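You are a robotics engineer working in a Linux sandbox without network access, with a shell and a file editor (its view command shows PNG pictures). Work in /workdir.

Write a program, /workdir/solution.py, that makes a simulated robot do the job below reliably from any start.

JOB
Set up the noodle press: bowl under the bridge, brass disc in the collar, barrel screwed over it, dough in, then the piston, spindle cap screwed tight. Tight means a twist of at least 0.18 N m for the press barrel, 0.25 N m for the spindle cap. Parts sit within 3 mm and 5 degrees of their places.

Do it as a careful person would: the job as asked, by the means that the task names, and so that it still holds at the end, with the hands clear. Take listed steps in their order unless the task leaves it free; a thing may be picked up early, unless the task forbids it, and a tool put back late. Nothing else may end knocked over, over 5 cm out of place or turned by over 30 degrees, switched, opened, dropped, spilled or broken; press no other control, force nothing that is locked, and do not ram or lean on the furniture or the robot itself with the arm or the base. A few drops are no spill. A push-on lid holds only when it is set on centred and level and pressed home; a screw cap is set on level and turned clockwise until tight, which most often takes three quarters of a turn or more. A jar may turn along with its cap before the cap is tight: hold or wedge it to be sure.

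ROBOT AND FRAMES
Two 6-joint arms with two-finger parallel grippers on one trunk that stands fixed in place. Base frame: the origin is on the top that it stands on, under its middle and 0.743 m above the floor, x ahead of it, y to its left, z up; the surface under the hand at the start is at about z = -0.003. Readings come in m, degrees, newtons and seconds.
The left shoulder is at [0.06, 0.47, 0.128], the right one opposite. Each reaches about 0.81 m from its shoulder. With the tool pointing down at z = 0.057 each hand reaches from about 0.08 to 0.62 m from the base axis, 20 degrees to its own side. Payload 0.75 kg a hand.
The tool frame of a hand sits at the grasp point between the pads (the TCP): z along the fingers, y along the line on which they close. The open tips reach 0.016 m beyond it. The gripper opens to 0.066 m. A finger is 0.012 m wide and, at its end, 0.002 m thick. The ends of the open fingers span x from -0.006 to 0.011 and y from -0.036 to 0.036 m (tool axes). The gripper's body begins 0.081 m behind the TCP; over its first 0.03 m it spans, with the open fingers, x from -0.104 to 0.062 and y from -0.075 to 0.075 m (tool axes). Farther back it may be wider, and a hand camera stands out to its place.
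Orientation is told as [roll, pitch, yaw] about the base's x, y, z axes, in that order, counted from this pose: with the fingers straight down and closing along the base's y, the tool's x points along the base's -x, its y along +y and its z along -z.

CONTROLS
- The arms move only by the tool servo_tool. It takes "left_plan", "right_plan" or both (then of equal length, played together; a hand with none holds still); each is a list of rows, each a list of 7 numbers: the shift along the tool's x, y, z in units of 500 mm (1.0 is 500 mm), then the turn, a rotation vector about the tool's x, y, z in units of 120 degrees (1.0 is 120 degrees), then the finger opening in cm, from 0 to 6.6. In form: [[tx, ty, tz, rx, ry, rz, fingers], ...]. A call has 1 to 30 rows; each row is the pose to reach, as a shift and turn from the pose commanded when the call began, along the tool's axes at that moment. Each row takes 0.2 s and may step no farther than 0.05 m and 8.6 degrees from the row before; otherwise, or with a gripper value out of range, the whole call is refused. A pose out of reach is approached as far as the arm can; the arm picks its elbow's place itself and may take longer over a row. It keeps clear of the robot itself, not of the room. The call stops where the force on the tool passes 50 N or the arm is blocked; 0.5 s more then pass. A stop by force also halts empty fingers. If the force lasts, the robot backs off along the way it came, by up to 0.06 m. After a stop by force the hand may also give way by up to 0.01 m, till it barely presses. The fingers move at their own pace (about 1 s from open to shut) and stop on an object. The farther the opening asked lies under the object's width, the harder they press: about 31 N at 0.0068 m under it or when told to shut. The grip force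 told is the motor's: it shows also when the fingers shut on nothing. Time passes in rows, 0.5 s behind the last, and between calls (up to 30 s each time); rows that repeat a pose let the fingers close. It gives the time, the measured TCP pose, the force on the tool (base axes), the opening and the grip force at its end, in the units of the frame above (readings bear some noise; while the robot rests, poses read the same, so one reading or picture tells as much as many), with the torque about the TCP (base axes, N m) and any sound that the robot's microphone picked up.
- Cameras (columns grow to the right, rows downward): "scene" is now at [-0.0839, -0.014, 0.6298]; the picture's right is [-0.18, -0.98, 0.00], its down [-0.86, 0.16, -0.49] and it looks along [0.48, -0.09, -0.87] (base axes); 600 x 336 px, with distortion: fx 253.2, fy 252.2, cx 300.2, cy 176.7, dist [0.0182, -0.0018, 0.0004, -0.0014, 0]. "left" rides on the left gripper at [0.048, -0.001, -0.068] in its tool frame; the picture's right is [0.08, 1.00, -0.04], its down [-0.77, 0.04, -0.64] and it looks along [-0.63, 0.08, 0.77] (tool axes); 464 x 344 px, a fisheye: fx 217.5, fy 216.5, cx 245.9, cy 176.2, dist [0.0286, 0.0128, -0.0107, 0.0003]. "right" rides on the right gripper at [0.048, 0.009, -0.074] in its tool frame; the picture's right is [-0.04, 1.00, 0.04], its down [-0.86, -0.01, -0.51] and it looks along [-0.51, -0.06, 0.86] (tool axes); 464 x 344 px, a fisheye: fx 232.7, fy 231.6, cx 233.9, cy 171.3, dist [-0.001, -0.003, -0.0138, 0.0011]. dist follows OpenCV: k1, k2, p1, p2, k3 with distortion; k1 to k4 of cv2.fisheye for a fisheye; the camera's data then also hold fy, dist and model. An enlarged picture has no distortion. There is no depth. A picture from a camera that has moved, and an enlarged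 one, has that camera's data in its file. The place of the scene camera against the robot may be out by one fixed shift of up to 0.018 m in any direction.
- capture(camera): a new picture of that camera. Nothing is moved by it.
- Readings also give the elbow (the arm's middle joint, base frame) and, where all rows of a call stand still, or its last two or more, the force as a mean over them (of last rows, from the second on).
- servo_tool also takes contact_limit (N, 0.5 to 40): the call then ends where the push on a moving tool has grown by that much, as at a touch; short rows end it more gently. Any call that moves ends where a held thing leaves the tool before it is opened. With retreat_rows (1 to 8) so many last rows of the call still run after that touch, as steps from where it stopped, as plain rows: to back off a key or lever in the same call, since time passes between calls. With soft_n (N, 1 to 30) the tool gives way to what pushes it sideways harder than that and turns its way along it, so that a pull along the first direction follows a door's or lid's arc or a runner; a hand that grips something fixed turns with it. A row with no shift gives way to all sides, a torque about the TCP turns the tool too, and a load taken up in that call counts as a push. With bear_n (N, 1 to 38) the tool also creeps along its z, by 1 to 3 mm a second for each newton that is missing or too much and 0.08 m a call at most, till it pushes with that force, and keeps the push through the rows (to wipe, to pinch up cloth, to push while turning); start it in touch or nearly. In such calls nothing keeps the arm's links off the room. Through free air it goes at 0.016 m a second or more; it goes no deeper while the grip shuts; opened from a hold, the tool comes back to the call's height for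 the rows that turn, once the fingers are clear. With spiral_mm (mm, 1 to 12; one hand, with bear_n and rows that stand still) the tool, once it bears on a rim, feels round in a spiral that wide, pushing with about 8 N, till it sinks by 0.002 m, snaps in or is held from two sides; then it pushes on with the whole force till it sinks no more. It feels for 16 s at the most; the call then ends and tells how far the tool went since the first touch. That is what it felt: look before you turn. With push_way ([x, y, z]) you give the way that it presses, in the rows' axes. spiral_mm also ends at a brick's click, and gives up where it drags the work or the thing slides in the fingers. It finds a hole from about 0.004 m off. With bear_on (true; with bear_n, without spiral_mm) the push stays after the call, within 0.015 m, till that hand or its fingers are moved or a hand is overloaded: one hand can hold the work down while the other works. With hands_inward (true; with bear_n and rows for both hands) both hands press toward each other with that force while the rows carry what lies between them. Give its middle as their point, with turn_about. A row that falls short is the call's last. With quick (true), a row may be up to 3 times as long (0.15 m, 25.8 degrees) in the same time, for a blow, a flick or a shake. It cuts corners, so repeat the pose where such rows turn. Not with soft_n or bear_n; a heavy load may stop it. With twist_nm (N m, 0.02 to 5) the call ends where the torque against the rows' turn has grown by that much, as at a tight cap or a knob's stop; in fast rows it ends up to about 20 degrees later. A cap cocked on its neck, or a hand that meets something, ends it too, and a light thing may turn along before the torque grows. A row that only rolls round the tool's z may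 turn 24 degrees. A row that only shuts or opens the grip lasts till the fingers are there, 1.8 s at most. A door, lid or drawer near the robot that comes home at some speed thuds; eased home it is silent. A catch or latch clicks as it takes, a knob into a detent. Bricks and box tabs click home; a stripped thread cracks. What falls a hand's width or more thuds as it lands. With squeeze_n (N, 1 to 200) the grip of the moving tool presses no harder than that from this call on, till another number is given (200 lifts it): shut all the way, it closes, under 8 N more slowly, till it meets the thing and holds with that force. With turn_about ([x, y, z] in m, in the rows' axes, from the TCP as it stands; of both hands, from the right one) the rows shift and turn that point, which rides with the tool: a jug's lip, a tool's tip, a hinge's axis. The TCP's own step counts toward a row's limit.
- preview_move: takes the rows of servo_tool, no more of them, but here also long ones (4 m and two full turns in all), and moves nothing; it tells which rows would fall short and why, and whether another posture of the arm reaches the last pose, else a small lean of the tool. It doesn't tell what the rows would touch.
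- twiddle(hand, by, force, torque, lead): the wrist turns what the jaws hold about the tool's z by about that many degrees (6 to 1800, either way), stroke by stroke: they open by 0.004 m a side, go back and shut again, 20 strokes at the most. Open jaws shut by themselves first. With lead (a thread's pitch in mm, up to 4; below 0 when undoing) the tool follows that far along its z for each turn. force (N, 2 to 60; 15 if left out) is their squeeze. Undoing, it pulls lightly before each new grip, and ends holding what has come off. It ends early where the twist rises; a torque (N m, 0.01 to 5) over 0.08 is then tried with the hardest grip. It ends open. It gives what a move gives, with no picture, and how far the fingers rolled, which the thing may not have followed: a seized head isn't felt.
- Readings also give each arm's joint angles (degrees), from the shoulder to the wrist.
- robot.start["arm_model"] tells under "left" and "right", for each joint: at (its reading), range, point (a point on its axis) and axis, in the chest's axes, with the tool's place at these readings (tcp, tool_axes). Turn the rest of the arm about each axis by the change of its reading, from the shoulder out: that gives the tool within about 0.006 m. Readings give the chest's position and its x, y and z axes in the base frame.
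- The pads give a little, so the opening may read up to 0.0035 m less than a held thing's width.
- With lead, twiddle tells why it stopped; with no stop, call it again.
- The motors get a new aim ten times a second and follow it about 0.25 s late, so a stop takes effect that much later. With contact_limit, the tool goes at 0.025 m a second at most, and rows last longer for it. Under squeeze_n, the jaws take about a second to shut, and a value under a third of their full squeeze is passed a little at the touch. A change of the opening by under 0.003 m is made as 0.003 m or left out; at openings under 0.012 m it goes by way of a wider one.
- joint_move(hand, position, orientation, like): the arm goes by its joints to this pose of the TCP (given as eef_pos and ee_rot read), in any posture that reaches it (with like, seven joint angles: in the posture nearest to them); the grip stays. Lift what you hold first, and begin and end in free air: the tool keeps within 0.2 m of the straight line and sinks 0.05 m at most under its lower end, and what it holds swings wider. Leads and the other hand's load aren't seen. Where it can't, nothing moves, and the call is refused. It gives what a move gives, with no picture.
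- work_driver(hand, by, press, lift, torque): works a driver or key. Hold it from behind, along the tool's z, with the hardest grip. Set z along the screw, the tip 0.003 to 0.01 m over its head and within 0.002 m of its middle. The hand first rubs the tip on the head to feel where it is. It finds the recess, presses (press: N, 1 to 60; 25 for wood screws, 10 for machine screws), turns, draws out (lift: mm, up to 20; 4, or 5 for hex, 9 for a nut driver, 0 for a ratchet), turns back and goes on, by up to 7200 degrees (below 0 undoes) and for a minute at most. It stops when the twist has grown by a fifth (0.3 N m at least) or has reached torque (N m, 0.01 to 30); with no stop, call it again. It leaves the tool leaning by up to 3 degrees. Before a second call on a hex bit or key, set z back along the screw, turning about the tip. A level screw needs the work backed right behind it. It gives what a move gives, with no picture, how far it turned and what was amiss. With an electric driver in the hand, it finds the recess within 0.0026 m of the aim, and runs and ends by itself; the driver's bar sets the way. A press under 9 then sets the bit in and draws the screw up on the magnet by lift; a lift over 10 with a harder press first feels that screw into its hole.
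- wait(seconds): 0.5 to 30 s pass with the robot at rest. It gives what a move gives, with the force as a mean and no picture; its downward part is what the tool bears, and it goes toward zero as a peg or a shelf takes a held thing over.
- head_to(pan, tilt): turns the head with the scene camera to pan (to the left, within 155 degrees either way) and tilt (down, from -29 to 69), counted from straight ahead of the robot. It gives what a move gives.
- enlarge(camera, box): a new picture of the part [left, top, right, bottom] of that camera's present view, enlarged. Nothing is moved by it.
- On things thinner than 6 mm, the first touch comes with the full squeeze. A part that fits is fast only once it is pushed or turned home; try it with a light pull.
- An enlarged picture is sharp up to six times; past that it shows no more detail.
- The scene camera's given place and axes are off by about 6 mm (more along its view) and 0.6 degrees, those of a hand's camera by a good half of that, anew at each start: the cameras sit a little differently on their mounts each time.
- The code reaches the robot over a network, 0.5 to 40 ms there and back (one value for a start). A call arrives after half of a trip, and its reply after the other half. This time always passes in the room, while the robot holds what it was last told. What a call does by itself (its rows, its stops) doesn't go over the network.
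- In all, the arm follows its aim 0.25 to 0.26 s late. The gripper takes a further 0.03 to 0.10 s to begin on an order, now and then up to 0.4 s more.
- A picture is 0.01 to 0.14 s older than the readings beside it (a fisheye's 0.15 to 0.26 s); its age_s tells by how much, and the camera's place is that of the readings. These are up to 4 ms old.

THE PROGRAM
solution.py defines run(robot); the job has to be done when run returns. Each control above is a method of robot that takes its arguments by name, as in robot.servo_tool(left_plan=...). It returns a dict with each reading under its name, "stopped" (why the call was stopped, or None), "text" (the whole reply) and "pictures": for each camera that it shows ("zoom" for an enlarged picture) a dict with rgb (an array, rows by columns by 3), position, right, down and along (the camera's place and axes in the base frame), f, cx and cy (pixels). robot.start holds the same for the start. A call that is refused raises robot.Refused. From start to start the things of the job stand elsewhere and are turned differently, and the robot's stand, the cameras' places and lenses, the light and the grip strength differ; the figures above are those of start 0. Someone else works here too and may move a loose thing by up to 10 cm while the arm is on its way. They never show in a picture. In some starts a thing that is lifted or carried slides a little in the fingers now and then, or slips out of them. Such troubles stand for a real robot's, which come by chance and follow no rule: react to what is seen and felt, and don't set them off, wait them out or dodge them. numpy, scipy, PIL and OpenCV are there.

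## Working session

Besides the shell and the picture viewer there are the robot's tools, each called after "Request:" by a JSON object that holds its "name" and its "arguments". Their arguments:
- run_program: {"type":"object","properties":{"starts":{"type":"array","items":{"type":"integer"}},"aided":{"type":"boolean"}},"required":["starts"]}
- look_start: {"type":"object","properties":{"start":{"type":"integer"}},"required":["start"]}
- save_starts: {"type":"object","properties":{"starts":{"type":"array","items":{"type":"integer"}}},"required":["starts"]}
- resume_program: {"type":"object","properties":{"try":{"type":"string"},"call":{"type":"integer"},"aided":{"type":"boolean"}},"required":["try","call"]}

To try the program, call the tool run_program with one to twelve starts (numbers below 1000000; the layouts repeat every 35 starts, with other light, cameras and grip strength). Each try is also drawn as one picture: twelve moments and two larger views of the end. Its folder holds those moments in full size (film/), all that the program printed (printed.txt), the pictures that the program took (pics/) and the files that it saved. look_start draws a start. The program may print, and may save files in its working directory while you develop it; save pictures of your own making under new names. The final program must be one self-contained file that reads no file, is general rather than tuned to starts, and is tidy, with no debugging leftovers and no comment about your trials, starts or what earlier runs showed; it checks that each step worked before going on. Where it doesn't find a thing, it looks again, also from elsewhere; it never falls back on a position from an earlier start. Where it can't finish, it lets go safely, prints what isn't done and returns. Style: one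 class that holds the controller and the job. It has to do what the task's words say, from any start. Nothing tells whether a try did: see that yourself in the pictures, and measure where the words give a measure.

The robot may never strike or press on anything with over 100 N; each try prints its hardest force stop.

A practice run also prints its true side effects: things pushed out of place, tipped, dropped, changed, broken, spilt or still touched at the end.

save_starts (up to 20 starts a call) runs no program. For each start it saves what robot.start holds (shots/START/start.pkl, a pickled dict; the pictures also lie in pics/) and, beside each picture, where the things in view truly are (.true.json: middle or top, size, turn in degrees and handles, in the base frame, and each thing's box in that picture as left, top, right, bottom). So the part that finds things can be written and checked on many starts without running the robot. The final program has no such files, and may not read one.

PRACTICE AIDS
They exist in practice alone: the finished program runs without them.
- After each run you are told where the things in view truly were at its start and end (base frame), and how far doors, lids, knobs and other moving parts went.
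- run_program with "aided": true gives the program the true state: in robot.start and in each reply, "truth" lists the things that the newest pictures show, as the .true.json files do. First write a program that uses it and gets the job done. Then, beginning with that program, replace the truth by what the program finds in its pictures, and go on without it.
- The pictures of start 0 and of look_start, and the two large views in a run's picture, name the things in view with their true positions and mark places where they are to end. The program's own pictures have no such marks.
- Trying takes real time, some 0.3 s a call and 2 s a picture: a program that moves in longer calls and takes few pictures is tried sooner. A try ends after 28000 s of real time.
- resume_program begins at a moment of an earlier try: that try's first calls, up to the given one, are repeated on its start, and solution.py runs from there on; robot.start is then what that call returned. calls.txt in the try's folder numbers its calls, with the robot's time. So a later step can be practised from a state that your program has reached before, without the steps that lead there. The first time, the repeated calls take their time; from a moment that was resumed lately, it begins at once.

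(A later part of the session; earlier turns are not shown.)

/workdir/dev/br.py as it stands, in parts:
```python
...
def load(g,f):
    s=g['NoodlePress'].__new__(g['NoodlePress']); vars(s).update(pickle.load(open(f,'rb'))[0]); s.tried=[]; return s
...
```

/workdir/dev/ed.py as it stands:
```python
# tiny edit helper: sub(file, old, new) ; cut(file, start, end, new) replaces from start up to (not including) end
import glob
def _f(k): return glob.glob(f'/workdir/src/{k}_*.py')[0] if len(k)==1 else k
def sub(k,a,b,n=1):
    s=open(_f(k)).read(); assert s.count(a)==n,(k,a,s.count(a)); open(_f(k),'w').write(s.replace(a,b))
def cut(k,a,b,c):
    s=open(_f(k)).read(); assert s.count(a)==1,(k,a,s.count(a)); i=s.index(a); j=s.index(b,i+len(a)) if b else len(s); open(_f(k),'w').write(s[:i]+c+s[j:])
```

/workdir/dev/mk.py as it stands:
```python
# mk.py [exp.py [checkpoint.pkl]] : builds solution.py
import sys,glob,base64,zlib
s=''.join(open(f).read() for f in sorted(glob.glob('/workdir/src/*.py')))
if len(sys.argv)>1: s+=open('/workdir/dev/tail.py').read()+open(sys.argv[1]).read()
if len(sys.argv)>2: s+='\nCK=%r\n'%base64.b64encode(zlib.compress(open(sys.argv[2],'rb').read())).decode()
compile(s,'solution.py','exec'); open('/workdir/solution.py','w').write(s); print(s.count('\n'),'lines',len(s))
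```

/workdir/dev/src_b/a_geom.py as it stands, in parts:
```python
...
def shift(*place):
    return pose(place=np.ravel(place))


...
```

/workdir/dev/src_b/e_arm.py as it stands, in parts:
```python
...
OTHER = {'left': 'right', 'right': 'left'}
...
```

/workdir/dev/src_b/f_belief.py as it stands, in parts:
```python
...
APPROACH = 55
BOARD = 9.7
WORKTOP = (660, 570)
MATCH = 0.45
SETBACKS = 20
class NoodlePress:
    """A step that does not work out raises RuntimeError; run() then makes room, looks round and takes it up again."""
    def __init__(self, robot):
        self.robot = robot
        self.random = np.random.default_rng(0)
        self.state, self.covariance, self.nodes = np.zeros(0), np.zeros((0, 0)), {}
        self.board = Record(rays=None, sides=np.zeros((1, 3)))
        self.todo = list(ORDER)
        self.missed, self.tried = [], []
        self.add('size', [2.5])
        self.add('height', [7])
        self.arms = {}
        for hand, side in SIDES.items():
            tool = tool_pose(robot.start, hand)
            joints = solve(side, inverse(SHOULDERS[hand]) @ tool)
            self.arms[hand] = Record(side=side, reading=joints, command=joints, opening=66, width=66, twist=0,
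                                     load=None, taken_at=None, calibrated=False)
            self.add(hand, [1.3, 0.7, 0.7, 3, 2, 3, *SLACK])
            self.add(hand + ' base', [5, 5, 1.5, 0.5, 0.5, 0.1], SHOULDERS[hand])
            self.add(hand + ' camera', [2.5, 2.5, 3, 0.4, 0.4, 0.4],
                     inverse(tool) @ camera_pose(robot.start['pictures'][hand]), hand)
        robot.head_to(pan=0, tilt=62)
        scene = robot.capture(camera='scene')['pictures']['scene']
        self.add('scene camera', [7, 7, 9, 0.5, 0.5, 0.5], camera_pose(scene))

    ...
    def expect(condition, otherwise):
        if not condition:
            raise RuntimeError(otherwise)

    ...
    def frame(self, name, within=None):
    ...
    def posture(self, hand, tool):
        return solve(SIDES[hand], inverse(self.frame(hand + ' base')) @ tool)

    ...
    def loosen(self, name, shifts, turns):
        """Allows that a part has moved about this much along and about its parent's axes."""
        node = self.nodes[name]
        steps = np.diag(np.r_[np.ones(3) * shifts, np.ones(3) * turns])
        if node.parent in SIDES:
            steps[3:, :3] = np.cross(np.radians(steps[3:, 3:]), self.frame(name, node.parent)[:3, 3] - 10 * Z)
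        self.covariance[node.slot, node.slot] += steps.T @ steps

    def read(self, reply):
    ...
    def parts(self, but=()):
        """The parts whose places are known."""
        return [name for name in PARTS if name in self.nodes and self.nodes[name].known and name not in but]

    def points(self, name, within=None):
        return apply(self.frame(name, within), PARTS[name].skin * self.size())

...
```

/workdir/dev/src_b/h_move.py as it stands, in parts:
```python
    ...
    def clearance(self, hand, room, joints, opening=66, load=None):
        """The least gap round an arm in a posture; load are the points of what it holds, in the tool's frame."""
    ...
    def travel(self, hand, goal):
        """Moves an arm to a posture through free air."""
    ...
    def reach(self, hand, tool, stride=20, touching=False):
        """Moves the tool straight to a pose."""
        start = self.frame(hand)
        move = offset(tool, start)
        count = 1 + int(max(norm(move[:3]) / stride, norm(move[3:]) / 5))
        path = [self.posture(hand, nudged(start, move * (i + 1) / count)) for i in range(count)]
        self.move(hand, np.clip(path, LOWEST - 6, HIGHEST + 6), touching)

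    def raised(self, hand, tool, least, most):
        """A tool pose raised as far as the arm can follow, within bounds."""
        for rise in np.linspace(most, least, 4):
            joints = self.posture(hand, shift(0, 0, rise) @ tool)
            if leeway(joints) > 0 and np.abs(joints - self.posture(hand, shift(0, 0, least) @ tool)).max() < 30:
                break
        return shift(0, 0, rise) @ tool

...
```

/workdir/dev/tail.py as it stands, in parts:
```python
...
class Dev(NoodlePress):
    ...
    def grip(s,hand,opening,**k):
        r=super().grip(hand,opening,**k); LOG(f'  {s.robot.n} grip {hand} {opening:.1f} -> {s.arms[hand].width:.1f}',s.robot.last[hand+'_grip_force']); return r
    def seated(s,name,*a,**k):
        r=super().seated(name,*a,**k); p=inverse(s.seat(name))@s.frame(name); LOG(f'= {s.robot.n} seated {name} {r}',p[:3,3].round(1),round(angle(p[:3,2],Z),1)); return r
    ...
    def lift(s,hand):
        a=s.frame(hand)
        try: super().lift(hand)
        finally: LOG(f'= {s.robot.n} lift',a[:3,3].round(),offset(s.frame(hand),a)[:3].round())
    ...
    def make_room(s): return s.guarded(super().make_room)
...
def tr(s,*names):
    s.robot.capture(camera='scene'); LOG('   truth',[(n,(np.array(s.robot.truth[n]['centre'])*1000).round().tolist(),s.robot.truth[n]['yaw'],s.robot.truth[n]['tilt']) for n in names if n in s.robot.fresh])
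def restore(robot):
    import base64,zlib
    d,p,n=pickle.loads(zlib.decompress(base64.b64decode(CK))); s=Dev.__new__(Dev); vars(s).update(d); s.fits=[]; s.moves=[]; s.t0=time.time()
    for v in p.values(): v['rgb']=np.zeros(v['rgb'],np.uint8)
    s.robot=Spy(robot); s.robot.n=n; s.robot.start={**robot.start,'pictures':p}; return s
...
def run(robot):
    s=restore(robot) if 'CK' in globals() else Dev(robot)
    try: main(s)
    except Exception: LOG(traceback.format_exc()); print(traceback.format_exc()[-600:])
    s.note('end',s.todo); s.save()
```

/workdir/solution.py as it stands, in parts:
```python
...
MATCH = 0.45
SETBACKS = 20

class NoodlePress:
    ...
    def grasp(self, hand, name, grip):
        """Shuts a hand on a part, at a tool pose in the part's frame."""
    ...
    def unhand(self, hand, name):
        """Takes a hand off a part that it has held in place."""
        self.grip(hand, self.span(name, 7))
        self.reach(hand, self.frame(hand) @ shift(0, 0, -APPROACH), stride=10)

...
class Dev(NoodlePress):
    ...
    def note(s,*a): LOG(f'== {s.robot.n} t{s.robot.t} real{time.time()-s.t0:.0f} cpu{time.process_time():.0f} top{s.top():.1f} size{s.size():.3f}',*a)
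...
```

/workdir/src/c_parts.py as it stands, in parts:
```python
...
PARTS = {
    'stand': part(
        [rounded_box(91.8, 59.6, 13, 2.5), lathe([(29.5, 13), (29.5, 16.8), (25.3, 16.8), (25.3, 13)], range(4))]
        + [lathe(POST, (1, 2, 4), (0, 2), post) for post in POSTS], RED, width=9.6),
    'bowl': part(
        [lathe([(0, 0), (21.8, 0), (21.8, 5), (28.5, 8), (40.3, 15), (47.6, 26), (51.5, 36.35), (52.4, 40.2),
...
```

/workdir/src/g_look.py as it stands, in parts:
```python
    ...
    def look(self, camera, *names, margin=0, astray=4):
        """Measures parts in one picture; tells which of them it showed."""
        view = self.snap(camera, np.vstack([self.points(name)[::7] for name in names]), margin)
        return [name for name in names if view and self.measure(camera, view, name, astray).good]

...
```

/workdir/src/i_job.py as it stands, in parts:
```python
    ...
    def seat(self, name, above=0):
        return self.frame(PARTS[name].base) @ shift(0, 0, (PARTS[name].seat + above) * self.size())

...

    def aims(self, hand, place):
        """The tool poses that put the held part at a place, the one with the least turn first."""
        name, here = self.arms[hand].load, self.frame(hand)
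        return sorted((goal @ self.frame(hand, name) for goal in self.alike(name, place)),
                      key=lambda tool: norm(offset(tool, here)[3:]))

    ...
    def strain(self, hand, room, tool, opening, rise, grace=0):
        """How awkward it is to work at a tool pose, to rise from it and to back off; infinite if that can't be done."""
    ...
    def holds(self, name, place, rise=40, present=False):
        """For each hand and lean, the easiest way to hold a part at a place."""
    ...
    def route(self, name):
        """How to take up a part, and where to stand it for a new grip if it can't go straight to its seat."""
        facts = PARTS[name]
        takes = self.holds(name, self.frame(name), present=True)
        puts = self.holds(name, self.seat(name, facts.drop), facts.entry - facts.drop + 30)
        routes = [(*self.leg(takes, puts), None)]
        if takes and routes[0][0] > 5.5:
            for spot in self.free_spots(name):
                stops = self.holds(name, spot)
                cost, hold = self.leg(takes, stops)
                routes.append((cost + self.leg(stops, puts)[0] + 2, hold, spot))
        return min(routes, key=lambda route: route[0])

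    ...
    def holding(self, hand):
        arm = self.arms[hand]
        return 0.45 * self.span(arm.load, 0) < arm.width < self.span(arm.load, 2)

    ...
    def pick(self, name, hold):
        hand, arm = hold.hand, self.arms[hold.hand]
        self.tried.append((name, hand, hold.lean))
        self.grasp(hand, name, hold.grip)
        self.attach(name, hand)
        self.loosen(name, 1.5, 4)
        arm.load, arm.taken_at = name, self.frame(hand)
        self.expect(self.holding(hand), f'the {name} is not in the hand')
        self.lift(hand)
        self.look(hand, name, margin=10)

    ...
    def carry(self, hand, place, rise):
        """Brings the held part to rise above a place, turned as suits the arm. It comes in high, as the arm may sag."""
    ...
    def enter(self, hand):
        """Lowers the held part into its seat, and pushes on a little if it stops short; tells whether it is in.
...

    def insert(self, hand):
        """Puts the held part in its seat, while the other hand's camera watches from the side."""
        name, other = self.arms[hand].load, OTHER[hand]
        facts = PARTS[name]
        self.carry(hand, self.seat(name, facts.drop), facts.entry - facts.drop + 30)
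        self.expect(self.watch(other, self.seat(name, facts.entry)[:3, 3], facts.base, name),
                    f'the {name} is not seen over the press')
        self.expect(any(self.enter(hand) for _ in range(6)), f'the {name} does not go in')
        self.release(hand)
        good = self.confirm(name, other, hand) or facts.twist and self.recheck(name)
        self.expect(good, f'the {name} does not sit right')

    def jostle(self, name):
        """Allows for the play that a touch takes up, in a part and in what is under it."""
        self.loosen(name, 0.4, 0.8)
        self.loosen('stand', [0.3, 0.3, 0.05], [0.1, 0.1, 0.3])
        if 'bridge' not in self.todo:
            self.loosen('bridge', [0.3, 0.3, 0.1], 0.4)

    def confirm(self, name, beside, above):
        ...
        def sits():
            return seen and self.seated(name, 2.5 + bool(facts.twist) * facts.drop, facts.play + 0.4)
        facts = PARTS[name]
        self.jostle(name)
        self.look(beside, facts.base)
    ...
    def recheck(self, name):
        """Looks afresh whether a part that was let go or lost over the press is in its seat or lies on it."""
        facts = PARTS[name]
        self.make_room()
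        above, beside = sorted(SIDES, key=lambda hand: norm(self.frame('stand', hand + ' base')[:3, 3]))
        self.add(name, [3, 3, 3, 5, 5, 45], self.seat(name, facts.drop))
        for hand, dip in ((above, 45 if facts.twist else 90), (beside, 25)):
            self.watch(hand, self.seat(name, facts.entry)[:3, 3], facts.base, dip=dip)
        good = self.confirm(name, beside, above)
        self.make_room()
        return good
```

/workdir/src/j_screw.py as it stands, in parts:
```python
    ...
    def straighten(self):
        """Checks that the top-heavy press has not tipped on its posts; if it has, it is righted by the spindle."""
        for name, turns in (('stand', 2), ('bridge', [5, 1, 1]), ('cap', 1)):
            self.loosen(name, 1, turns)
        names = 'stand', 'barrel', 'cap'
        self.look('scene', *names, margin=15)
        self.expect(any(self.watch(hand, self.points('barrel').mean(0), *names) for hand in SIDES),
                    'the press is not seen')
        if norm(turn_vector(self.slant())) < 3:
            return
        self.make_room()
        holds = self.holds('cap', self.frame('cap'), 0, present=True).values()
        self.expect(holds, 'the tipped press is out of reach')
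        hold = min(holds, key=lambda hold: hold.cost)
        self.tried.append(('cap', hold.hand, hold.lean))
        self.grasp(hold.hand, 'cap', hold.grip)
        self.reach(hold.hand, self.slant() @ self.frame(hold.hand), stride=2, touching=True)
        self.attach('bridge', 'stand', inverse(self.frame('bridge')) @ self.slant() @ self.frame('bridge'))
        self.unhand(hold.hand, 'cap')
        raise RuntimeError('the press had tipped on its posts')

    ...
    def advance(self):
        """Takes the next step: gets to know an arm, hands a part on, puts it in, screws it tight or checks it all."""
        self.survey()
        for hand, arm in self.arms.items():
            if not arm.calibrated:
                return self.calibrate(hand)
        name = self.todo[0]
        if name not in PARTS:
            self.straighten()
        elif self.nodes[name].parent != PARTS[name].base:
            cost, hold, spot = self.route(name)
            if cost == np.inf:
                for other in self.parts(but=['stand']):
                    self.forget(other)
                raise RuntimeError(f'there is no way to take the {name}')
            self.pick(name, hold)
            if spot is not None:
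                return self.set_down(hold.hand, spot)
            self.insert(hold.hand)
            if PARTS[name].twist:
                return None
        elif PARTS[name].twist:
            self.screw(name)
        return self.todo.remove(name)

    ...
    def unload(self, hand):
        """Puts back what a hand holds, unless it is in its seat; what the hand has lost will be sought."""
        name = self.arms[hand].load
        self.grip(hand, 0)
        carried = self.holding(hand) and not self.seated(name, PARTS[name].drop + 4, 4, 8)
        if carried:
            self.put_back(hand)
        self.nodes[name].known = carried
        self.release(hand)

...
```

View /tmp/sheet.png

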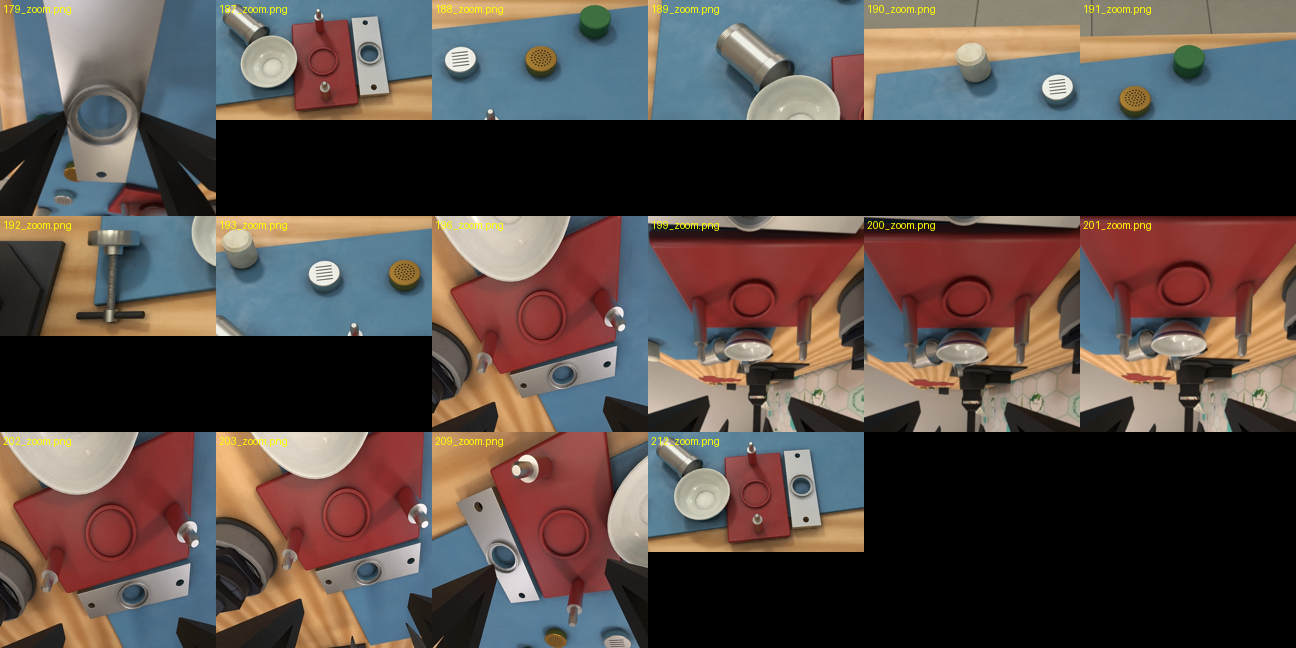

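```bash
cd /workdir && for s in 214 226 227; do sed -n '/checkpoint last/,$p' runs/046_start$s/log.txt | grep -E "look|slant" | grep -v steel | cut -c1-130; done; python3 - <<'E'
import glob,pickle,sys
exec(''.join(open(f).read() for f in sorted(glob.glob('src/*.py'))))
for st in (214,219,222,223,225,228):
  for tag in ('barrel','cap','last check'):
    f=sorted(glob.glob(f'runs/046_start{st}/ck_*_{tag}.pkl'),key=lambda f:int(f.split('_')[-2]))[0]
    s=NoodlePress.__new__(NoodlePress); vars(s).update(pickle.load(open(f,'rb'))[0]); s.tried=[]
    h=s.holds('bowl',s.seat('bowl'),10)
    print(st,tag,[(k[0][0],k[1],round(v.cost,1),round(np.degrees(np.arctan2(v.grip[1,3],v.grip[0,3])))) for k,v in sorted(h.items(),key=lambda kv:kv[1].cost)[:6]])
E
```

```text
 830 look scene stand sc 0.83 sh 0.31 odd 0 [0.4 0.4 0.8 0.2 -0. -0.1] err [4.7 -0.3 -0.7] tilt 0.5/0
 832 look scene stand sc 0.85 sh 0.30 odd 27 [-2. -5.9 -0.3 3.8 -0.8 0.8] err [8.1 1.1 -0.3] tilt 4.0/0
 832 look scene barrel sc 0.72 sh 0.52 odd 1 [-0.3 1.7 -0.3 -2.1 0.2 0.1] err [3.8 -0.8 -0.8] tilt 4.0/0
 832 look scene cap sc 0.76 sh 0.93 odd 7 [-1.5 -4.2 6.3 -4.7 -0. -0.6] err [6.9 -0.3 -2.1] tilt 0.5/0
 834 look left stand sc 0.76 sh 0.40 odd 18 [-1.8 -5.3 5.7 0.5 -1.7 -2.7] err [8.2 0.9 -0.6] tilt 3.2/0
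 834 look left barrel sc 0.88 sh 0.48 odd 3 [1.6 0.9 0. 0.1 -0.4 -0.3] err [7. -0.3 -3.] tilt 0.4/0
 834 look left cap sc 0.70 sh 1.00 odd 5 [-0.8 -0.2 -0.7 -0.4 0.5 1.] err [6.9 -0.3 -2.] tilt 0.1/0
= 834 slant [1.5 -2.4 0.] [('stand', 0), ('bridge', 0), ('cap', 0)]
 822 look scene stand sc 0.79 sh 0.35 odd 2 [-1.8 -0.3 -0.4 -0.6 -0.4 0.2] err [3.2 2.9 -0.1] tilt 0.6/0
 824 look scene stand sc 0.82 sh 0.35 odd 0 [-0.3 -0.2 -1.2 -0.4 0.2 -0.] err [3.5 3.3 0.] tilt 0.9/0
 824 look scene barrel sc 0.58 sh 0.56 odd 3 [0.1 2.3 -1.2 -1. -3. 0.8] err [2.7 1.1 0.1] tilt 2.1/0
 824 look scene cap sc 0.71 sh 1.00 odd 5 [-2.6 0.2 0.4 0. 1.8 -1.1] err [3.1 1.3 -0.4] tilt 0.9/0
 826 look left stand sc 0.68 sh 0.40 odd 1 [1.1 -0.6 -0.2 -0.2 0.9 0.6] err [3.2 3.2 -0.1] tilt 0.6/0
 826 look left barrel sc 0.72 sh 0.56 odd 1 [0.3 0.8 0.2 0.3 -0.9 0.1] err [2.8 1.4 -0.5] tilt 1.3/0
 826 look left cap sc 0.66 sh 1.00 odd 2 [-0.7 -0.1 -0.6 0. -0.2 0.6] err [2.8 1.3 -0.1] tilt 0.7/0
= 826 slant [-1.5 0.7 -0.] [('stand', 0), ('bridge', 0), ('cap', 0)]
 802 look scene stand sc 0.80 sh 0.37 odd 2 [-1.8 0.8 -0.5 0.1 -0.3 -0.] err [-1.2 4.2 1.7] tilt 1.2/0
 811 look scene stand sc 0.80 sh 0.36 odd 5 [-0.8 -1.4 -0. -3.3 -0.5 0.5] err [2.5 4.7 2.2] tilt 3.3/0
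 811 look scene barrel sc 0.55 sh 0.69 odd 13 [0.1 5.7 -2.2 2.4 -0.6 -0.5] err [-1.8 3.4 0.8] tilt 0.4/0
 811 look scene cap sc 0.71 sh 1.00 odd 2 [-1.3 0.5 2.4 -0.9 -0.3 0.4] err [-1.1 3.6 -0.8] tilt 0.6/0
 813 look left stand BAD 0.00 sh 0.00 odd 0 [0. 0. 0. 0. 0. 0.] err [1.6 4.9 1.8] tilt 2.0/0
 813 look left barrel sc 0.82 sh 0.57 odd 0 [-0.7 0.3 -0.6 0.5 -0.4 -0.2] err [-1.8 3.5 0.7] tilt 0.3/0
 813 look left cap sc 0.81 sh 1.00 odd 2 [-0.4 0.9 -0.2 -0.2 -1.1 0.2] err [-1.8 3.6 0.2] tilt 0.4/0
 815 look left stand BAD 0.00 sh 0.00 odd 0 [0. 0. 0. 0. 0. 0.] err [1.5 5. 1.9] tilt 2.0/0
 815 look left barrel sc 0.86 sh 0.57 odd 1 [-0.5 0.6 0.1 0.2 -0.1 -0.4] err [-1.9 3.6 0.9] tilt 0.2/0
 815 look left cap sc 0.70 sh 1.00 odd 2 [0.3 0.4 -0.6 -0. 0. 0.3] err [-1.8 3.6 0.4] tilt 0.3/0
 817 look left stand sc 0.84 sh 0.28 odd 12 [-0.3 -2.3 2.5 -0.1 1.6 1.2] err [0.7 4.9 2.4] tilt 1.2/0
 817 look left barrel sc 0.81 sh 0.47 odd 5 [1.8 1.1 -0.3 0. -0.3 -0.2] err [-1.5 3.7 0.3] tilt 0.2/0
 817 look left cap sc 0.72 sh 1.00 odd 1 [0.3 0.4 -0.5 -0.3 0.1 -0.2] err [-1.4 3.8 -0.1] tilt 0.3/0
= 817 slant [-1.5 1.2 0.] [('stand', 0), ('bridge', 0), ('cap', 0)]
214 barrel [('l', 0, np.float64(0.1), -78), ('l', -15, np.float64(0.1), -81), ('l', 15, np.float64(0.1), -91), ('r', 0, np.float64(0.2), 87), ('r', 15, np.float64(0.2), 89), ('r', -15, np.float64(0.2), 99)]
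214 cap [('l', 45, np.float64(0.4), -115), ('l', -45, np.float64(0.5), 96), ('r', -45, np.float64(0.8), -99), ('r', 45, np.float64(1.0), 65)]
214 last check [('l', 45, np.float64(0.4), -115), ('l', -45, np.float64(0.5), 96), ('r', -45, np.float64(0.8), -99), ('r', 45, np.float64(1.0), 65)]
219 barrel [('l', 0, np.float64(0.1), -78), ('l', -15, np.float64(0.1), -81), ('l', 15, np.float64(0.1), -91), ('l', 30, np.float64(0.2), -103), ('l', -30, np.float64(0.2), -68), ('l', 45, np.float64(0.4), -115)]
219 cap [('l', 45, np.float64(0.4), -115), ('r', -45, np.float64(0.6), -84), ('l', -45, np.float64(0.9), 81)]
219 last check [('l', 45, np.float64(0.4), -115), ('r', -45, np.float64(0.6), -84), ('l', -45, np.float64(0.9), 81)]
222 barrel [('l', -30, np.float64(0.1), -98), ('l', -15, np.float64(0.1), -96), ('l', 0, np.float64(0.1), -108), ('l', -45, np.float64(0.2), -84), ('l', 15, np.float64(0.3), -121), ('r', -15, np.float64(0.4), 84)]
222 cap [('l', -45, np.float64(0.1), -99), ('r', -45, np.float64(0.5), 96), ('r', 45, np.float64(0.8), 65), ('l', 45, np.float64(0.9), -100)]
222 last check [('l', -45, np.float64(0.1), -99), ('r', -45, np.float64(0.5), 96), ('r', 45, np.float64(0.8), 65), ('l', 45, np.float64(0.9), -100)]
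223 barrel [('r', 15, np.float64(0.3), -91), ('r', 30, np.float64(0.3), -88), ('l', -30, np.float64(0.3), -98), ('l', -45, np.float64(0.4), -99), ('r', 0, np.float64(0.4), -78), ('l', -15, np.float64(0.4), -111)]
223 cap [('l', -45, np.float64(0.3), -99), ('r', -45, np.float64(0.7), 111), ('l', 45, np.float64(1.4), -130), ('r', 45, np.float64(1.5), -130)]
223 last check [('l', -45, np.float64(0.4), -99), ('r', -45, np.float64(0.7), 111), ('l', 45, np.float64(1.5), -130), ('r', 45, np.float64(1.5), -130)]
225 barrel [('r', -30, np.float64(0.1), 82), ('r', 0, np.float64(0.1), 72), ('r', -15, np.float64(0.1), 84), ('r', -45, np.float64(0.2), 96), ('r', 15, np.float64(0.2), 59), ('r', 30, np.float64(0.5), 77)]
225 cap [('r', -45, np.float64(0.2), 96), ('r', 45, np.float64(0.8), 80)]
225 last check [('r', -45, np.float64(0.2), 96), ('r', 45, np.float64(0.8), 80)]
228 barrel [('l', 15, np.float64(0.2), -91), ('r', -15, np.float64(0.2), 84), ('l', 0, np.float64(0.2), -78), ('r', 0, np.float64(0.2), 72), ('r', -30, np.float64(0.2), 82), ('r', -45, np.float64(0.2), 96)]
228 cap [('r', -45, np.float64(0.2), 96), ('l', 45, np.float64(0.5), -115), ('l', -45, np.float64(0.7), 96), ('r', 45, np.float64(0.8), 80)]
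228 last check [('r', -45, np.float64(0.2), 96), ('l', 45, np.float64(0.5), -115), ('l', -45, np.float64(0.7), 96), ('r', 45, np.float64(0.8), 80)]
```

```bash
cd /workdir && rm -rf dev/src_c && cp -r src dev/src_c && python3 - <<'E'
import sys
sys.path.insert(0,'/workdir/dev')
from ed import *
sub('j',"(('stand', 2), ('bridge', [5, 1, 1]), ('cap', 1))","(('stand', 0.4), ('bridge', [5, 0.5, 0.5]), ('cap', 1))")
sub('j',"            self.loosen(name, 1, turns)\n","            self.loosen(name, 0.5, turns)\n")
sub('f',"        self.missed, self.tried = [], []\n","        self.missed, self.tried, self.shaken = [], [], False\n")
sub('i','''    def aims(self, hand, place):''','''    def roofed(self, name, within=90):
        """Whether the part is the bowl, within that distance of its seat, and the bridge is on already."""
        return name == 'bowl' and 'bridge' not in self.todo and norm(self.frame(name, 'stand')[:2, 3]) < within

    def aims(self, hand, place):''')
sub('i',"if takes and routes[0][0] > 5.5:","if takes and routes[0][0] > 5.5 and not self.roofed(name):")
sub('i','''        self.lift(hand)
''','''        if not self.roofed(name):
            self.lift(hand)
''')
sub('i','''    def insert(self, hand):
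''','''    def bring_beside(self, hand):
        """Brings the held bowl to the side of the stand, turned so that it can pass under the bridge."""
        room, seat, load = self.room(hand, partner=False), self.seat('bowl', HEADROOM), self.points('bowl', hand)[::9]
        ways = [(np.inf, None)]
        for tool in self.aims(hand, seat):
            outside = shift(100 * np.sign(seat[:3, 1] @ (tool - seat)[:3, 3]) * seat[:3, 1]) @ tool
            if self.clearance(hand, room, self.posture(hand, outside), 3, load) > 0:
                ways.append((sum(self.strain(hand, room, end, 11, 30, grace=2) for end in (tool, outside)), outside))
        cost, outside = min(ways, key=lambda way: way[0])
        self.expect(cost < np.inf, 'the bowl is held awkwardly')
        self.travel(hand, self.posture(hand, self.raised(hand, outside, 30, 60)))

    def slide_under(self, hand):
        """Takes the held bowl over its seat from the side, between the ring of the stand and the bridge."""
        if not self.roofed('bowl'):
            self.bring_beside(hand)
        aside = self.frame('bowl', 'stand')[:3, 3] * [1, 1, 0]
        for share in (1, 0.8, 0):
            self.loosen('bowl', 0.5, 2)
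            self.look(hand, 'stand', 'bowl')
            place = self.seat('bowl', HEADROOM) @ shift(share * aside)
            self.reach(hand, self.aims(hand, place)[0], stride=4, touching=True)

    def tuck(self, hand):
        """Sets the held bowl down under the bridge and draws it to the middle; tells whether it is there."""
        for above in (HEADROOM, -2, 0, -1):
            self.reach(hand, self.aims(hand, self.seat('bowl', above))[0], stride=1.5, touching=True)
            self.jostle('bowl')
            if 'bowl' in self.look(OTHER[hand], 'stand', 'bowl') and self.seated('bowl', 2, PARTS['bowl'].play, 6):
                return True
        return False

    def insert(self, hand):
''')
sub('i','''        facts = PARTS[name]
        self.carry(hand, self.seat(name, facts.drop), facts.entry - facts.drop + 30)
''','''        facts, roofed = PARTS[name], self.roofed(name, np.inf)
        if roofed:
            self.slide_under(hand)
        else:
            self.carry(hand, self.seat(name, facts.drop), facts.entry - facts.drop + 30)
''')
sub('i','''        self.expect(any(self.enter(hand) for _ in range(6)), f'the {name} does not go in')
''','''        attempt = self.tuck if roofed else self.enter
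        self.expect(any(attempt(hand) for _ in range(6)), f'the {name} does not go in')
''')
sub('i','''            return seen and self.seated(name, 2.5 + bool(facts.twist) * facts.drop, facts.play + 0.4)
        facts = PARTS[name]
''','''            return seen and self.seated(name, 2.5 + bool(facts.twist) * facts.drop, facts.play + spare)
        facts, spare = PARTS[name], 0.4 if name in self.todo else 1.2
''')
sub('i','''        """Looks afresh whether a part that was let go or lost over the press is in its seat or lies on it."""''',
 '''        """Looks afresh whether a part is in its seat or lies on it."""''')
sub('i',"(above, 45 if facts.twist else 90)","(above, 45 if facts.twist or self.roofed(name) else 90)")
sub('i','''        self.make_room()
        return good
''','''        self.make_room()
        return good

    def review(self):
        """Looks again at what lies loose and open in the press; what has left its seat is due again."""
        shut = 'barrel' in self.parts() and self.nodes['barrel'].parent
        for name in ['bowl'] if shut else ['disc', 'bowl']:
            if name not in self.todo and not self.recheck(name):
                self.todo.insert(0, name)
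        self.shaken = False
''')
sub('j','''        name = self.todo[0]
        if name not in PARTS:
            self.straighten()
''','''        if self.shaken:
            return self.review()
        name = self.todo[0]
        if name not in PARTS:
            self.straighten()
            self.review()
''')
sub('j','''        """Puts back what a hand holds, unless it is in its seat; what the hand has lost will be sought."""''',
'''        """Puts back what a hand holds, unless it is in the press. What the hand has lost may have hit the press."""''')
sub('j','''        carried = self.holding(hand) and not self.seated(name, PARTS[name].drop + 4, 4, 8)
''','''        self.shaken = not self.holding(hand) and norm(self.frame(name, 'stand')[:2, 3]) < 200
        carried = self.holding(hand) and not (self.roofed(name) or self.seated(name, PARTS[name].drop + 4, 4, 8))
''')
sub('f',"BOARD = 9.7\n","BOARD = 9.7\nHEADROOM = 7\n")
E
awk 'length>120' src/*.py
cat > dev/x_rev.py <<'E'
def main(s):
    s.shaken=True; s.todo=s.todo[:2]; s.run(); tr(s,*PARTS)
E
python3 dev/mk.py dev/x_rev.py runs/046_start222/ck_159_bridge.pkl
```

```text
1716 lines 201685
```

Request:
{"name": "resume_program", "arguments": {"try": "046_start222", "call": 159, "aided": true}}

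```text
start 222: the program ran to its end; ended at 582 s after 248 calls; force stops 0; side effects: none; picture: runs/047_start222/film.png
truly, at the start (base frame, m): noodle press stand middle [0.181, 0.026, 0.046], turned -174.0 degrees; blue-rimmed bowl middle [0.299, -0.259, 0.023], turned 119.0 degrees; press bridge middle [0.406, -0.183, 0.01], turned -68.0 degrees; brass noodle disc middle [0.39, -0.027, 0.008], turned -138.0 degrees; rice dough roll middle [0.425, 0.206, 0.023], turned 160.0 degrees; green piston middle [0.459, -0.106, 0.013], turned 115.0 degrees; press barrel middle [0.256, 0.191, 0.028], turned 139.0 degrees; spindle cap middle [0.116, 0.28, 0.016], turned -91.0 degrees; blue board middle [0.303, -0.008, -0.004], turned 98.0 degrees; slotted steel disc middle [0.388, 0.085, 0.008], turned 98.0 degrees
truly, at the end (base frame, m): noodle press stand middle [0.181, 0.026, 0.046], turned -174.0 degrees; blue-rimmed bowl middle [0.179, 0.028, 0.036], turned -113.0 degrees; press bridge middle [0.181, 0.026, 0.078], turned 6.0 degrees; brass noodle disc middle [0.181, 0.025, 0.088], turned -118.0 degrees; rice dough roll middle [0.425, 0.206, 0.023], turned 160.0 degrees; green piston middle [0.459, -0.106, 0.013], turned 115.0 degrees; press barrel middle [0.257, 0.191, 0.028], turned 139.0 degrees; spindle cap middle [0.116, 0.28, 0.016], turned -91.0 degrees; red gift box left inner wall middle [0.364, 0.776, -0.007], turned to -0.0 degrees (shut 90.0, open 0.0); red gift box left wall top middle [0.363, 0.808, -0.007], turned to -0.0 degrees (shut 90.0, open 0.0); slotted steel disc middle [0.388, 0.085, 0.008], turned 98.0 degrees
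truly, parts that move: red gift box left inner wall turns from 90 (shut) to 0 (open) degrees: -0 at the start, -0 to -0 on the way, -0 at the end; red gift box left wall top turns from 90 (shut) to 0 (open) degrees: -0 at the start, -0 to -0 on the way, -0 at the end
Setback: stopped in row 7 (left hand): the held thing left the tool; the commanded pose is now the measured one
Setback: the hand has met something
Setback: the hand has met something
The noodle press is set up.
```

```bash
cd /workdir && grep -E "^=|look.* bowl" runs/047_start222/log.txt | cut -c1-135; grep -B7 "met something" runs/047_start222/log.txt | cut -c1-140
```

```text
== 159 t253.7 real0 cpu0 top2.9 size1.016 checkpoint bridge
= 185 seek scene [('bridge', [198.0, -66.0, 3.0], 3)]
 191 look right bowl BAD 0.30 sh 0.97 odd 19 [13.8 4.7 7.2 0. -3.3 2.7] err [8.8 -99.5 14.9] tilt 0.9/0
 193 look left bowl BAD 0.13 sh 0.98 odd 3 [2.9 3. -0.6 -4. 1.2 5.4] err [8.8 -99.5 14.9] tilt 0.9/0
== 195 t319.4 real81 cpu23 top2.0 size1.017 checkpoint bowl
 209 look right bowl BAD 0.28 sh 0.94 odd 21 [14.7 5.4 5.8 0.7 -3.5 3.2] err [8.9 -99.9 14.6] tilt 1.0/0
 211 look left bowl BAD 0.12 sh 0.96 odd 2 [-1.7 2.5 2.3 -5.1 -5.5 3.4] err [8.9 -99.9 14.6] tilt 1.0/0
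 220 look scene bowl sc 0.71 sh 1.00 odd 0 [0.5 -0.1 -2. -0.3 -0.2 0.1] err [-2.7 1.9 2.4] tilt 0.2/0
= 220 seek scene [('bowl', [168.0, 131.0, 2.0], 0)]
= route bowl cost 0.2 ('left', 18) None
 222 look left bowl sc 0.66 sh 0.89 odd 2 [1. -1.2 -1.6 0.3 0.6 0.5] err [-2.7 2.2 1.9] tilt 0.3/0
 226 look left bowl sc 0.64 sh 0.79 odd 0 [0.3 -0.1 -0.1 0.1 0.1 0.] err [-3. 2.4 1.8] tilt 0.3/0
= 230 lift [183. 183. 47.] [-1. 0. 55.]
== 230 t362.2 SETBACK stopped in row 7 (left hand): the held thing left the tool pick lift reach move send expect
== 234 t369.5 real141 cpu35 top2.5 size1.016 checkpoint bowl
 249 look scene bowl sc 0.73 sh 1.00 odd 0 [0.2 -0.4 -0.5 0. -0.1 0.1] err [-3.1 1. 3.9] tilt 0.2/0
= 249 seek scene [('bowl', [151.0, 145.0, 3.0], 0)]
== 249 t369.5 real154 cpu38 top2.5 size1.016 checkpoint bowl
 251 look scene bowl sc 0.73 sh 1.00 odd 0 [0.4 -0.2 -1.9 -0. 0. -0.] err [-2.6 1.4 2.4] tilt 0.1/0
= route bowl cost 1.0 ('left', 23) None
 260 look left bowl sc 0.74 sh 0.86 odd 0 [0.2 -0.8 -0.2 0.2 0.1 0.] err [-2.6 1.5 2.] tilt 0.1/0
 264 look left bowl sc 0.75 sh 0.75 odd 0 [0.1 -0.1 -0.4 0. 0.1 0.] err [-2.4 1.4 2.1] tilt 0.0/0
= 269 lift [183. 189. 47.] [-3. 2. 54.]
 270 look left bowl sc 0.68 sh 0.64 odd 2 [1. 1.9 -0.3 0.1 -0.7 -2.4] err [-2.6 1.7 2.] tilt 1.8/2
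 272 look left bowl sc 0.67 sh 0.64 odd 0 [0.1 0. -0.2 -0.1 0.1 0.1] err [-2.7 2.1 2.5] tilt 1.1/1
 275 look right bowl sc 0.67 sh 0.95 odd 7 [-0.5 0.9 -0.6 0.2 1.1 0.5] err [-2.2 2.4 1.9] tilt 1.5/1
 277 look left bowl sc 0.63 sh 0.64 odd 2 [-0. 0.7 -0.8 -0.5 -0.3 -0.1] err [-1.8 2.3 2.5] tilt 0.5/1
 278 look right bowl sc 0.65 sh 0.95 odd 3 [-0.4 0.2 -0.8 -0. 0.5 0.1] err [-1.9 2.2 2.2] tilt 0.5/1
 282 look right bowl sc 0.60 sh 0.90 odd 1 [0.1 0.6 -0.7 0.2 0.2 -0.1] err [-1.9 2.1 2.1] tilt 0.7/1
= 282 seated bowl True [-0.2 -0.1 0.7] 0.1
 286 look right bowl sc 0.56 sh 0.95 odd 0 [-0.3 0.7 -0.5 -0.1 0.8 0.1] err [-1.3 1.4 2.1] tilt 1.1/1
= 287 seated bowl True [-0.7 0.2 0.7] 0.7
 288 look left bowl sc 0.69 sh 0.73 odd 4 [1.4 -1.3 -0.5 -0.1 -0.1 0.1] err [-2. 2.9 1.4] tilt 1.1/1
= 288 seated bowl True [-0.2 -1.4 -0.] 0.7
== 290 t424.2 real226 cpu49 top2.5 size1.015 checkpoint bridge
= route bridge cost 9.4 ('right', 30) None
== 305 t437.1 SETBACK the hand has met something pick grasp approach expect
== 308 t444.1 real250 cpu52 top1.9 size1.016 checkpoint bridge
= route bridge cost 10.2 ('right', 30) None
== 323 t456.9 SETBACK the hand has met something pick grasp approach expect
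== 326 t463.7 real274 cpu55 top1.6 size1.017 checkpoint bridge
= route bridge cost 10.3 ('right', 30) None
= 346 lift [204. -69. 21.] [-5. 1. 49.]
= 359 seated bridge True [-0.6 0.4 0.2] 0.5
= 364 seated bridge True [-0.5 0.3 -0.1] 0.1
= 365 seated bridge True [-0.6 0.5 -0.2] 0.2
== 368 t528.1 real351 cpu64 top1.5 size1.017 checkpoint disc
= route disc cost 1.2 ('right', 0) None
= 383 lift [389. -23. 25.] [-1. 0. 53.]
= 398 seated disc True [0.4 -0.3 0.1] 0.4
= 403 seated disc True [0.4 -0.4 0.2] 0.6
= 404 seated disc True [0.9 -0.5 0.3] 0.6
== 407 t581.5 real416 cpu71 top1.4 size1.017 end []
 300 look right bridge sc 0.79 sh 0.97 odd 8 [2.8 2.5 0.1 -0.2 2.9 0.3] err [-3.1 3. 1.6] tilt 1.9/0
 301 look right stand sc 0.70 sh 0.22 odd 15 [1.9 -2.1 -2.1 -1.7 0.6 0.5] err [-2.4 2.7 2.3] tilt 1.1/1
 302 move right n1 t432.7 [-12. 1. -13.] miss [1.1 -0.9 -1.1 -0.4 0.2 -0.3] F [5. 8. -1.] w 64.3
 303 look right bridge sc 0.80 sh 0.95 odd 1 [0.4 -0.6 0.2 0.1 1.4 0.1] err [-2.7 1.8 0.8] tilt 1.3/0
 304 move right n7 t435.1 [-7. -0. -8.] miss [1.1 -0.6 0.6 0.3 -0.2 0.] F [1. 3. 3.] w 64.3
 304 settled in 1 [1.2 -0.4 0.6 0.3 -0.2 0.1]
 305 move right n6 t437.1 [-12. -1. -20.] miss [6.4 0.8 7.5 0.7 0.1 0.1] F [3. -3. 11.] w 63.6
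== 305 t437.1 SETBACK the hand has met something pick grasp approach expect
--
 318 look right bridge sc 0.79 sh 0.97 odd 3 [1.8 1.3 -0.2 0.1 1.7 0.2] err [-2.9 2.7 0.6] tilt 1.5/0
 319 look right stand sc 0.72 sh 0.22 odd 12 [2.1 -1.1 -0.9 -1.8 0.4 0.5] err [-2.4 2.8 2.1] tilt 1.2/1
 320 move right n1 t452.4 [-10. 1. -10.] miss [2.1 -0.7 0.9 -0.3 0.2 -0.3] F [5. 8. -2.] w 64.3
 321 look right bridge sc 0.81 sh 0.95 odd 1 [0.3 -0.4 0.1 -0.1 1. 0.] err [-3. 1.5 0.3] tilt 1.1/0
 322 move right n7 t454.8 [-8. -0. -10.] miss [1.1 0.3 2.2 0.5 -0.2 -0.] F [1. 1. 2.] w 64.3
 322 settled in 1 [1.1 0.5 2.1 0.5 -0.2 -0.]
 323 move right n7 t456.9 [-12. -2. -21.] miss [5.9 0.4 6. 1. 0. 0.3] F [5. 1. 14.] w 63.4
== 323 t456.9 SETBACK the hand has met something pick grasp approach expect
```

```bash
cd /workdir && cat > dev/x_tuck.py <<'E'
def displace(s,d):
    s.make_room()
    hold=min(s.holds('bowl',s.frame('bowl'),10,present=True).values(),key=lambda h:h.cost); h=hold.hand
    s.grasp(h,'bowl',hold.grip); t=s.frame(h); y=s.frame('stand')[:3,1]; y=y*np.sign(y@(t-s.frame('stand'))[:3,3])
    for p in (7*Z,7*Z+d*y,3*Z+d*y): s.reach(h,shift(p)@t,stride=3,touching=True)
    s.unhand(h,'bowl'); s.make_room(); tr(s,'stand','bowl')
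def main(s):
    s.run(); tr(s,'stand','bowl','bridge','cap')
    for d in (9,-20,50):
        s.note('displace',d); displace(s,d); s.todo=['last check']; s.run(); tr(s,'stand','bowl','bridge','cap')
E
python3 dev/mk.py dev/x_tuck.py "runs/046_start222/ck_916_last check.pkl"; sed -i 's/^SETBACKS = 20/SETBACKS = 4/' solution.py
```

```text
1724 lines 202369
```

Request:
{"name": "resume_program", "arguments": {"try": "046_start222", "call": 916, "aided": true}}

```text
start 222: the program ran to its end; ended at 1304 s after 2 calls; force stops 0; side effects: np bridge was dropped, not set down; np dough was dropped, not set down; picture: runs/048_start222/film.png
truly, at the start (base frame, m): noodle press stand middle [0.181, 0.026, 0.046], turned -174.0 degrees; blue-rimmed bowl middle [0.299, -0.259, 0.023], turned 119.0 degrees; press bridge middle [0.406, -0.183, 0.01], turned -68.0 degrees; brass noodle disc middle [0.39, -0.027, 0.008], turned -138.0 degrees; rice dough roll middle [0.425, 0.206, 0.023], turned 160.0 degrees; green piston middle [0.459, -0.106, 0.013], turned 115.0 degrees; press barrel middle [0.256, 0.191, 0.028], turned 139.0 degrees; spindle cap middle [0.116, 0.28, 0.016], turned -91.0 degrees; blue board middle [0.303, -0.008, -0.004], turned 98.0 degrees; slotted steel disc middle [0.388, 0.085, 0.008], turned 98.0 degrees
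truly, at the end (base frame, m): noodle press stand middle [0.18, 0.026, 0.046], turned -173.0 degrees; blue-rimmed bowl middle [0.163, 0.153, 0.023], turned -96.0 degrees; press bridge middle [0.218, -0.069, 0.01], turned 7.0 degrees; brass noodle disc middle [0.39, -0.027, 0.008], turned -138.0 degrees; rice dough roll middle [0.246, 0.144, 0.028], turned 89.0 degrees; green piston middle [0.459, -0.106, 0.013], turned 115.0 degrees; press barrel middle [0.189, -0.028, 0.06], turned 39.0 degrees; spindle cap middle [0.007, 0.134, 0.012], turned 21.0 degrees; red gift box left inner wall middle [0.364, 0.776, -0.007], turned to -0.0 degrees (shut 90.0, open 0.0); red gift box left wall top middle [0.363, 0.808, -0.007], turned to -0.0 degrees (shut 90.0, open 0.0); slotted steel disc middle [0.388, 0.085, 0.008], turned 98.0 degrees
truly, parts that move: red gift box left inner wall turns from 90 (shut) to 0 (open) degrees: -0 at the start, -0 to -0 on the way, -0 at the end; red gift box left wall top turns from 90 (shut) to 0 (open) degrees: -0 at the start, -0 to -0 on the way, -0 at the end
^^^
  File "solution.py", line 1720, in main
    s.run(); tr(s,'stand','bowl','bridge','cap')
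    ~~~~~^^
  File "solution.py", line 1595, in run
    self.advance()
    ~~~~~~~~~~~~^^
  File "solution.py", line 1695, in advance
    s.checkpoint(s.todo[0]); return s.guarded(super().advance)
                                    ~~~~~~~~~^^^^^^^^^^^^^^^^^
  File "solution.py", line 1691, in guarded
    try: return f()
                ~^^
  File "solution.py", line 1530, in advance
    if self.shaken:
       ^^^^^^^^^^^
AttributeError: 'Dev' object has no attribute 'shaken'. Did you mean: 'shape'?
```

```bash
cd /workdir && grep -E "^=|look.* bowl|truth" runs/048_start222/log.txt | cut -c1-150
```

```text
== 916 t1304.0 real0 cpu1 top1.1 size1.020 checkpoint last check
== 918 t1304.0 real2 cpu1 top1.1 size1.020 end ['last check']
```

```bash
cd /workdir && python3 - <<'E'
import sys
sys.path.insert(0,'/workdir/dev')
from ed import *
sub('/workdir/dev/tail.py',"s=Dev.__new__(Dev); vars(s).update(d);","s=Dev.__new__(Dev); s.shaken=False; vars(s).update(d);")
sub('/workdir/dev/x_tuck.py',"3*Z+d*y):","(3 if abs(d)<90 else -13)*Z+d*y):")
sub('/workdir/dev/x_tuck.py',"(9,-20,50)","(9,-20,50,125)")
E
python3 dev/mk.py dev/x_tuck.py runs/046_start228/ck_*last*; sed -i 's/^SETBACKS = 20/SETBACKS = 4/' solution.py; ls runs/046_start228 runs/046_start224| grep -E "last|barrel"
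```

```text
1724 lines 202389
ck_159_barrel.pkl
ck_196_barrel.pkl
ck_802_last check.pkl
ck_166_barrel.pkl
ck_203_barrel.pkl
ck_680_last check.pkl
```

Request:
{"name": "resume_program", "arguments": {"try": "046_start228", "call": 680, "aided": true}}

```text
start 228: the program ran to its end; ended at 1627 s after 308 calls; force stops 0; side effects: np bowl is still touched; np bridge is still touched; picture: runs/049_start228/film.png
truly, at the start (base frame, m): noodle press stand middle [0.314, -0.006, 0.047], turned 137.0 degrees; blue-rimmed bowl middle [0.265, -0.38, 0.024], turned -135.0 degrees; press bridge middle [0.472, -0.287, 0.011], turned 58.0 degrees; brass noodle disc middle [0.23, -0.295, 0.01], turned -168.0 degrees; rice dough roll middle [0.295, -0.182, 0.023], turned 160.0 degrees; green piston middle [0.474, 0.153, 0.014], turned -23.0 degrees; press barrel middle [0.424, 0.28, 0.02], turned 127.0 degrees; spindle cap middle [0.32, 0.28, 0.012], turned -55.0 degrees; blue board middle [0.367, -0.115, -0.002], turned 93.0 degrees; slotted steel disc middle [0.458, -0.031, 0.01], turned 93.0 degrees
truly, at the end (base frame, m): noodle press stand middle [0.316, -0.001, 0.047], turned 132.0 degrees; blue-rimmed bowl middle [0.317, -0.001, 0.038], turned -71.0 degrees; press bridge middle [0.316, -0.002, 0.078], turned 132.0 degrees; brass noodle disc middle [0.317, -0.001, 0.087], turned -138.0 degrees; rice dough roll middle [0.318, 0.0, 0.116], turned 174.0 degrees; green piston middle [0.317, -0.001, 0.148], turned -39.0 degrees; press barrel middle [0.316, -0.002, 0.123], turned -151.0 degrees; spindle cap middle [0.316, -0.002, 0.207], turned 99.0 degrees; slotted steel disc middle [0.458, -0.032, 0.01], turned 93.0 degrees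; blue board middle [0.367, -0.117, -0.002], turned 93.0 degrees
truly, parts that move: red gift box left inner wall turns from 90 (shut) to 0 (open) degrees: -0 at the start, -0 to -0 on the way, -0 at the end; red gift box left wall top turns from 90 (shut) to 0 (open) degrees: -0 at the start, -0 to -0 on the way, -0 at the end; red gift box left outer wall turns from 90 (shut) to 0 (open) degrees: -0 at the start, -0 to -0 on the way, -0 at the end; red gift box left back ear turns from 90 (shut) to 0 (open) degrees: 0 at the start, 0 to 0 on the way, 0 at the end; red gift box left lid wing turns from 90 (shut) to 0 (open) degrees: 0 at the start, 0 to 0 on the way, 0 at the end; red gift box left front ear turns from 90 (shut) to 0 (open) degrees: -0 at the start, -0 to -0 on the way, -0 at the end
The noodle press is set up.
The noodle press is set up.
The noodle press is set up.
Setback: the bowl does not go in
Setback: the bowl is not in the hand
The noodle press is set up.
3,1]; y=y*np.sign(y@(t-s.frame('stand'))[:3,3])
    ~~~~~~~^^^^^^^^^^^^^^^^^^^^
  File "solution.py", line 1192, in grasp
    self.approach(hand, self.frame(name) @ grip, 22, 1.3)
    ~~~~~~~~~~~~~^^^^^^^^^^^^^^^^^^^^^^^^^^^^^^^^^^^^^^^^
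  File "solution.py", line 1177, in approach
    self.expect(offset(tool, self.frame(hand))[:3] @ tool[:3, 2] < 6, 'the hand has met something')
    ~~~~~~~~~~~^^^^^^^^^^^^^^^^^^^^^^^^^^^^^^^^^^^^^^^^^^^^^^^^^^^^^^^^^^^^^^^^^^^^^^^^^^^^^^^^^^^^
  File "solution.py", line 585, in expect
    raise RuntimeError(otherwise)
RuntimeError: the hand has met something
```

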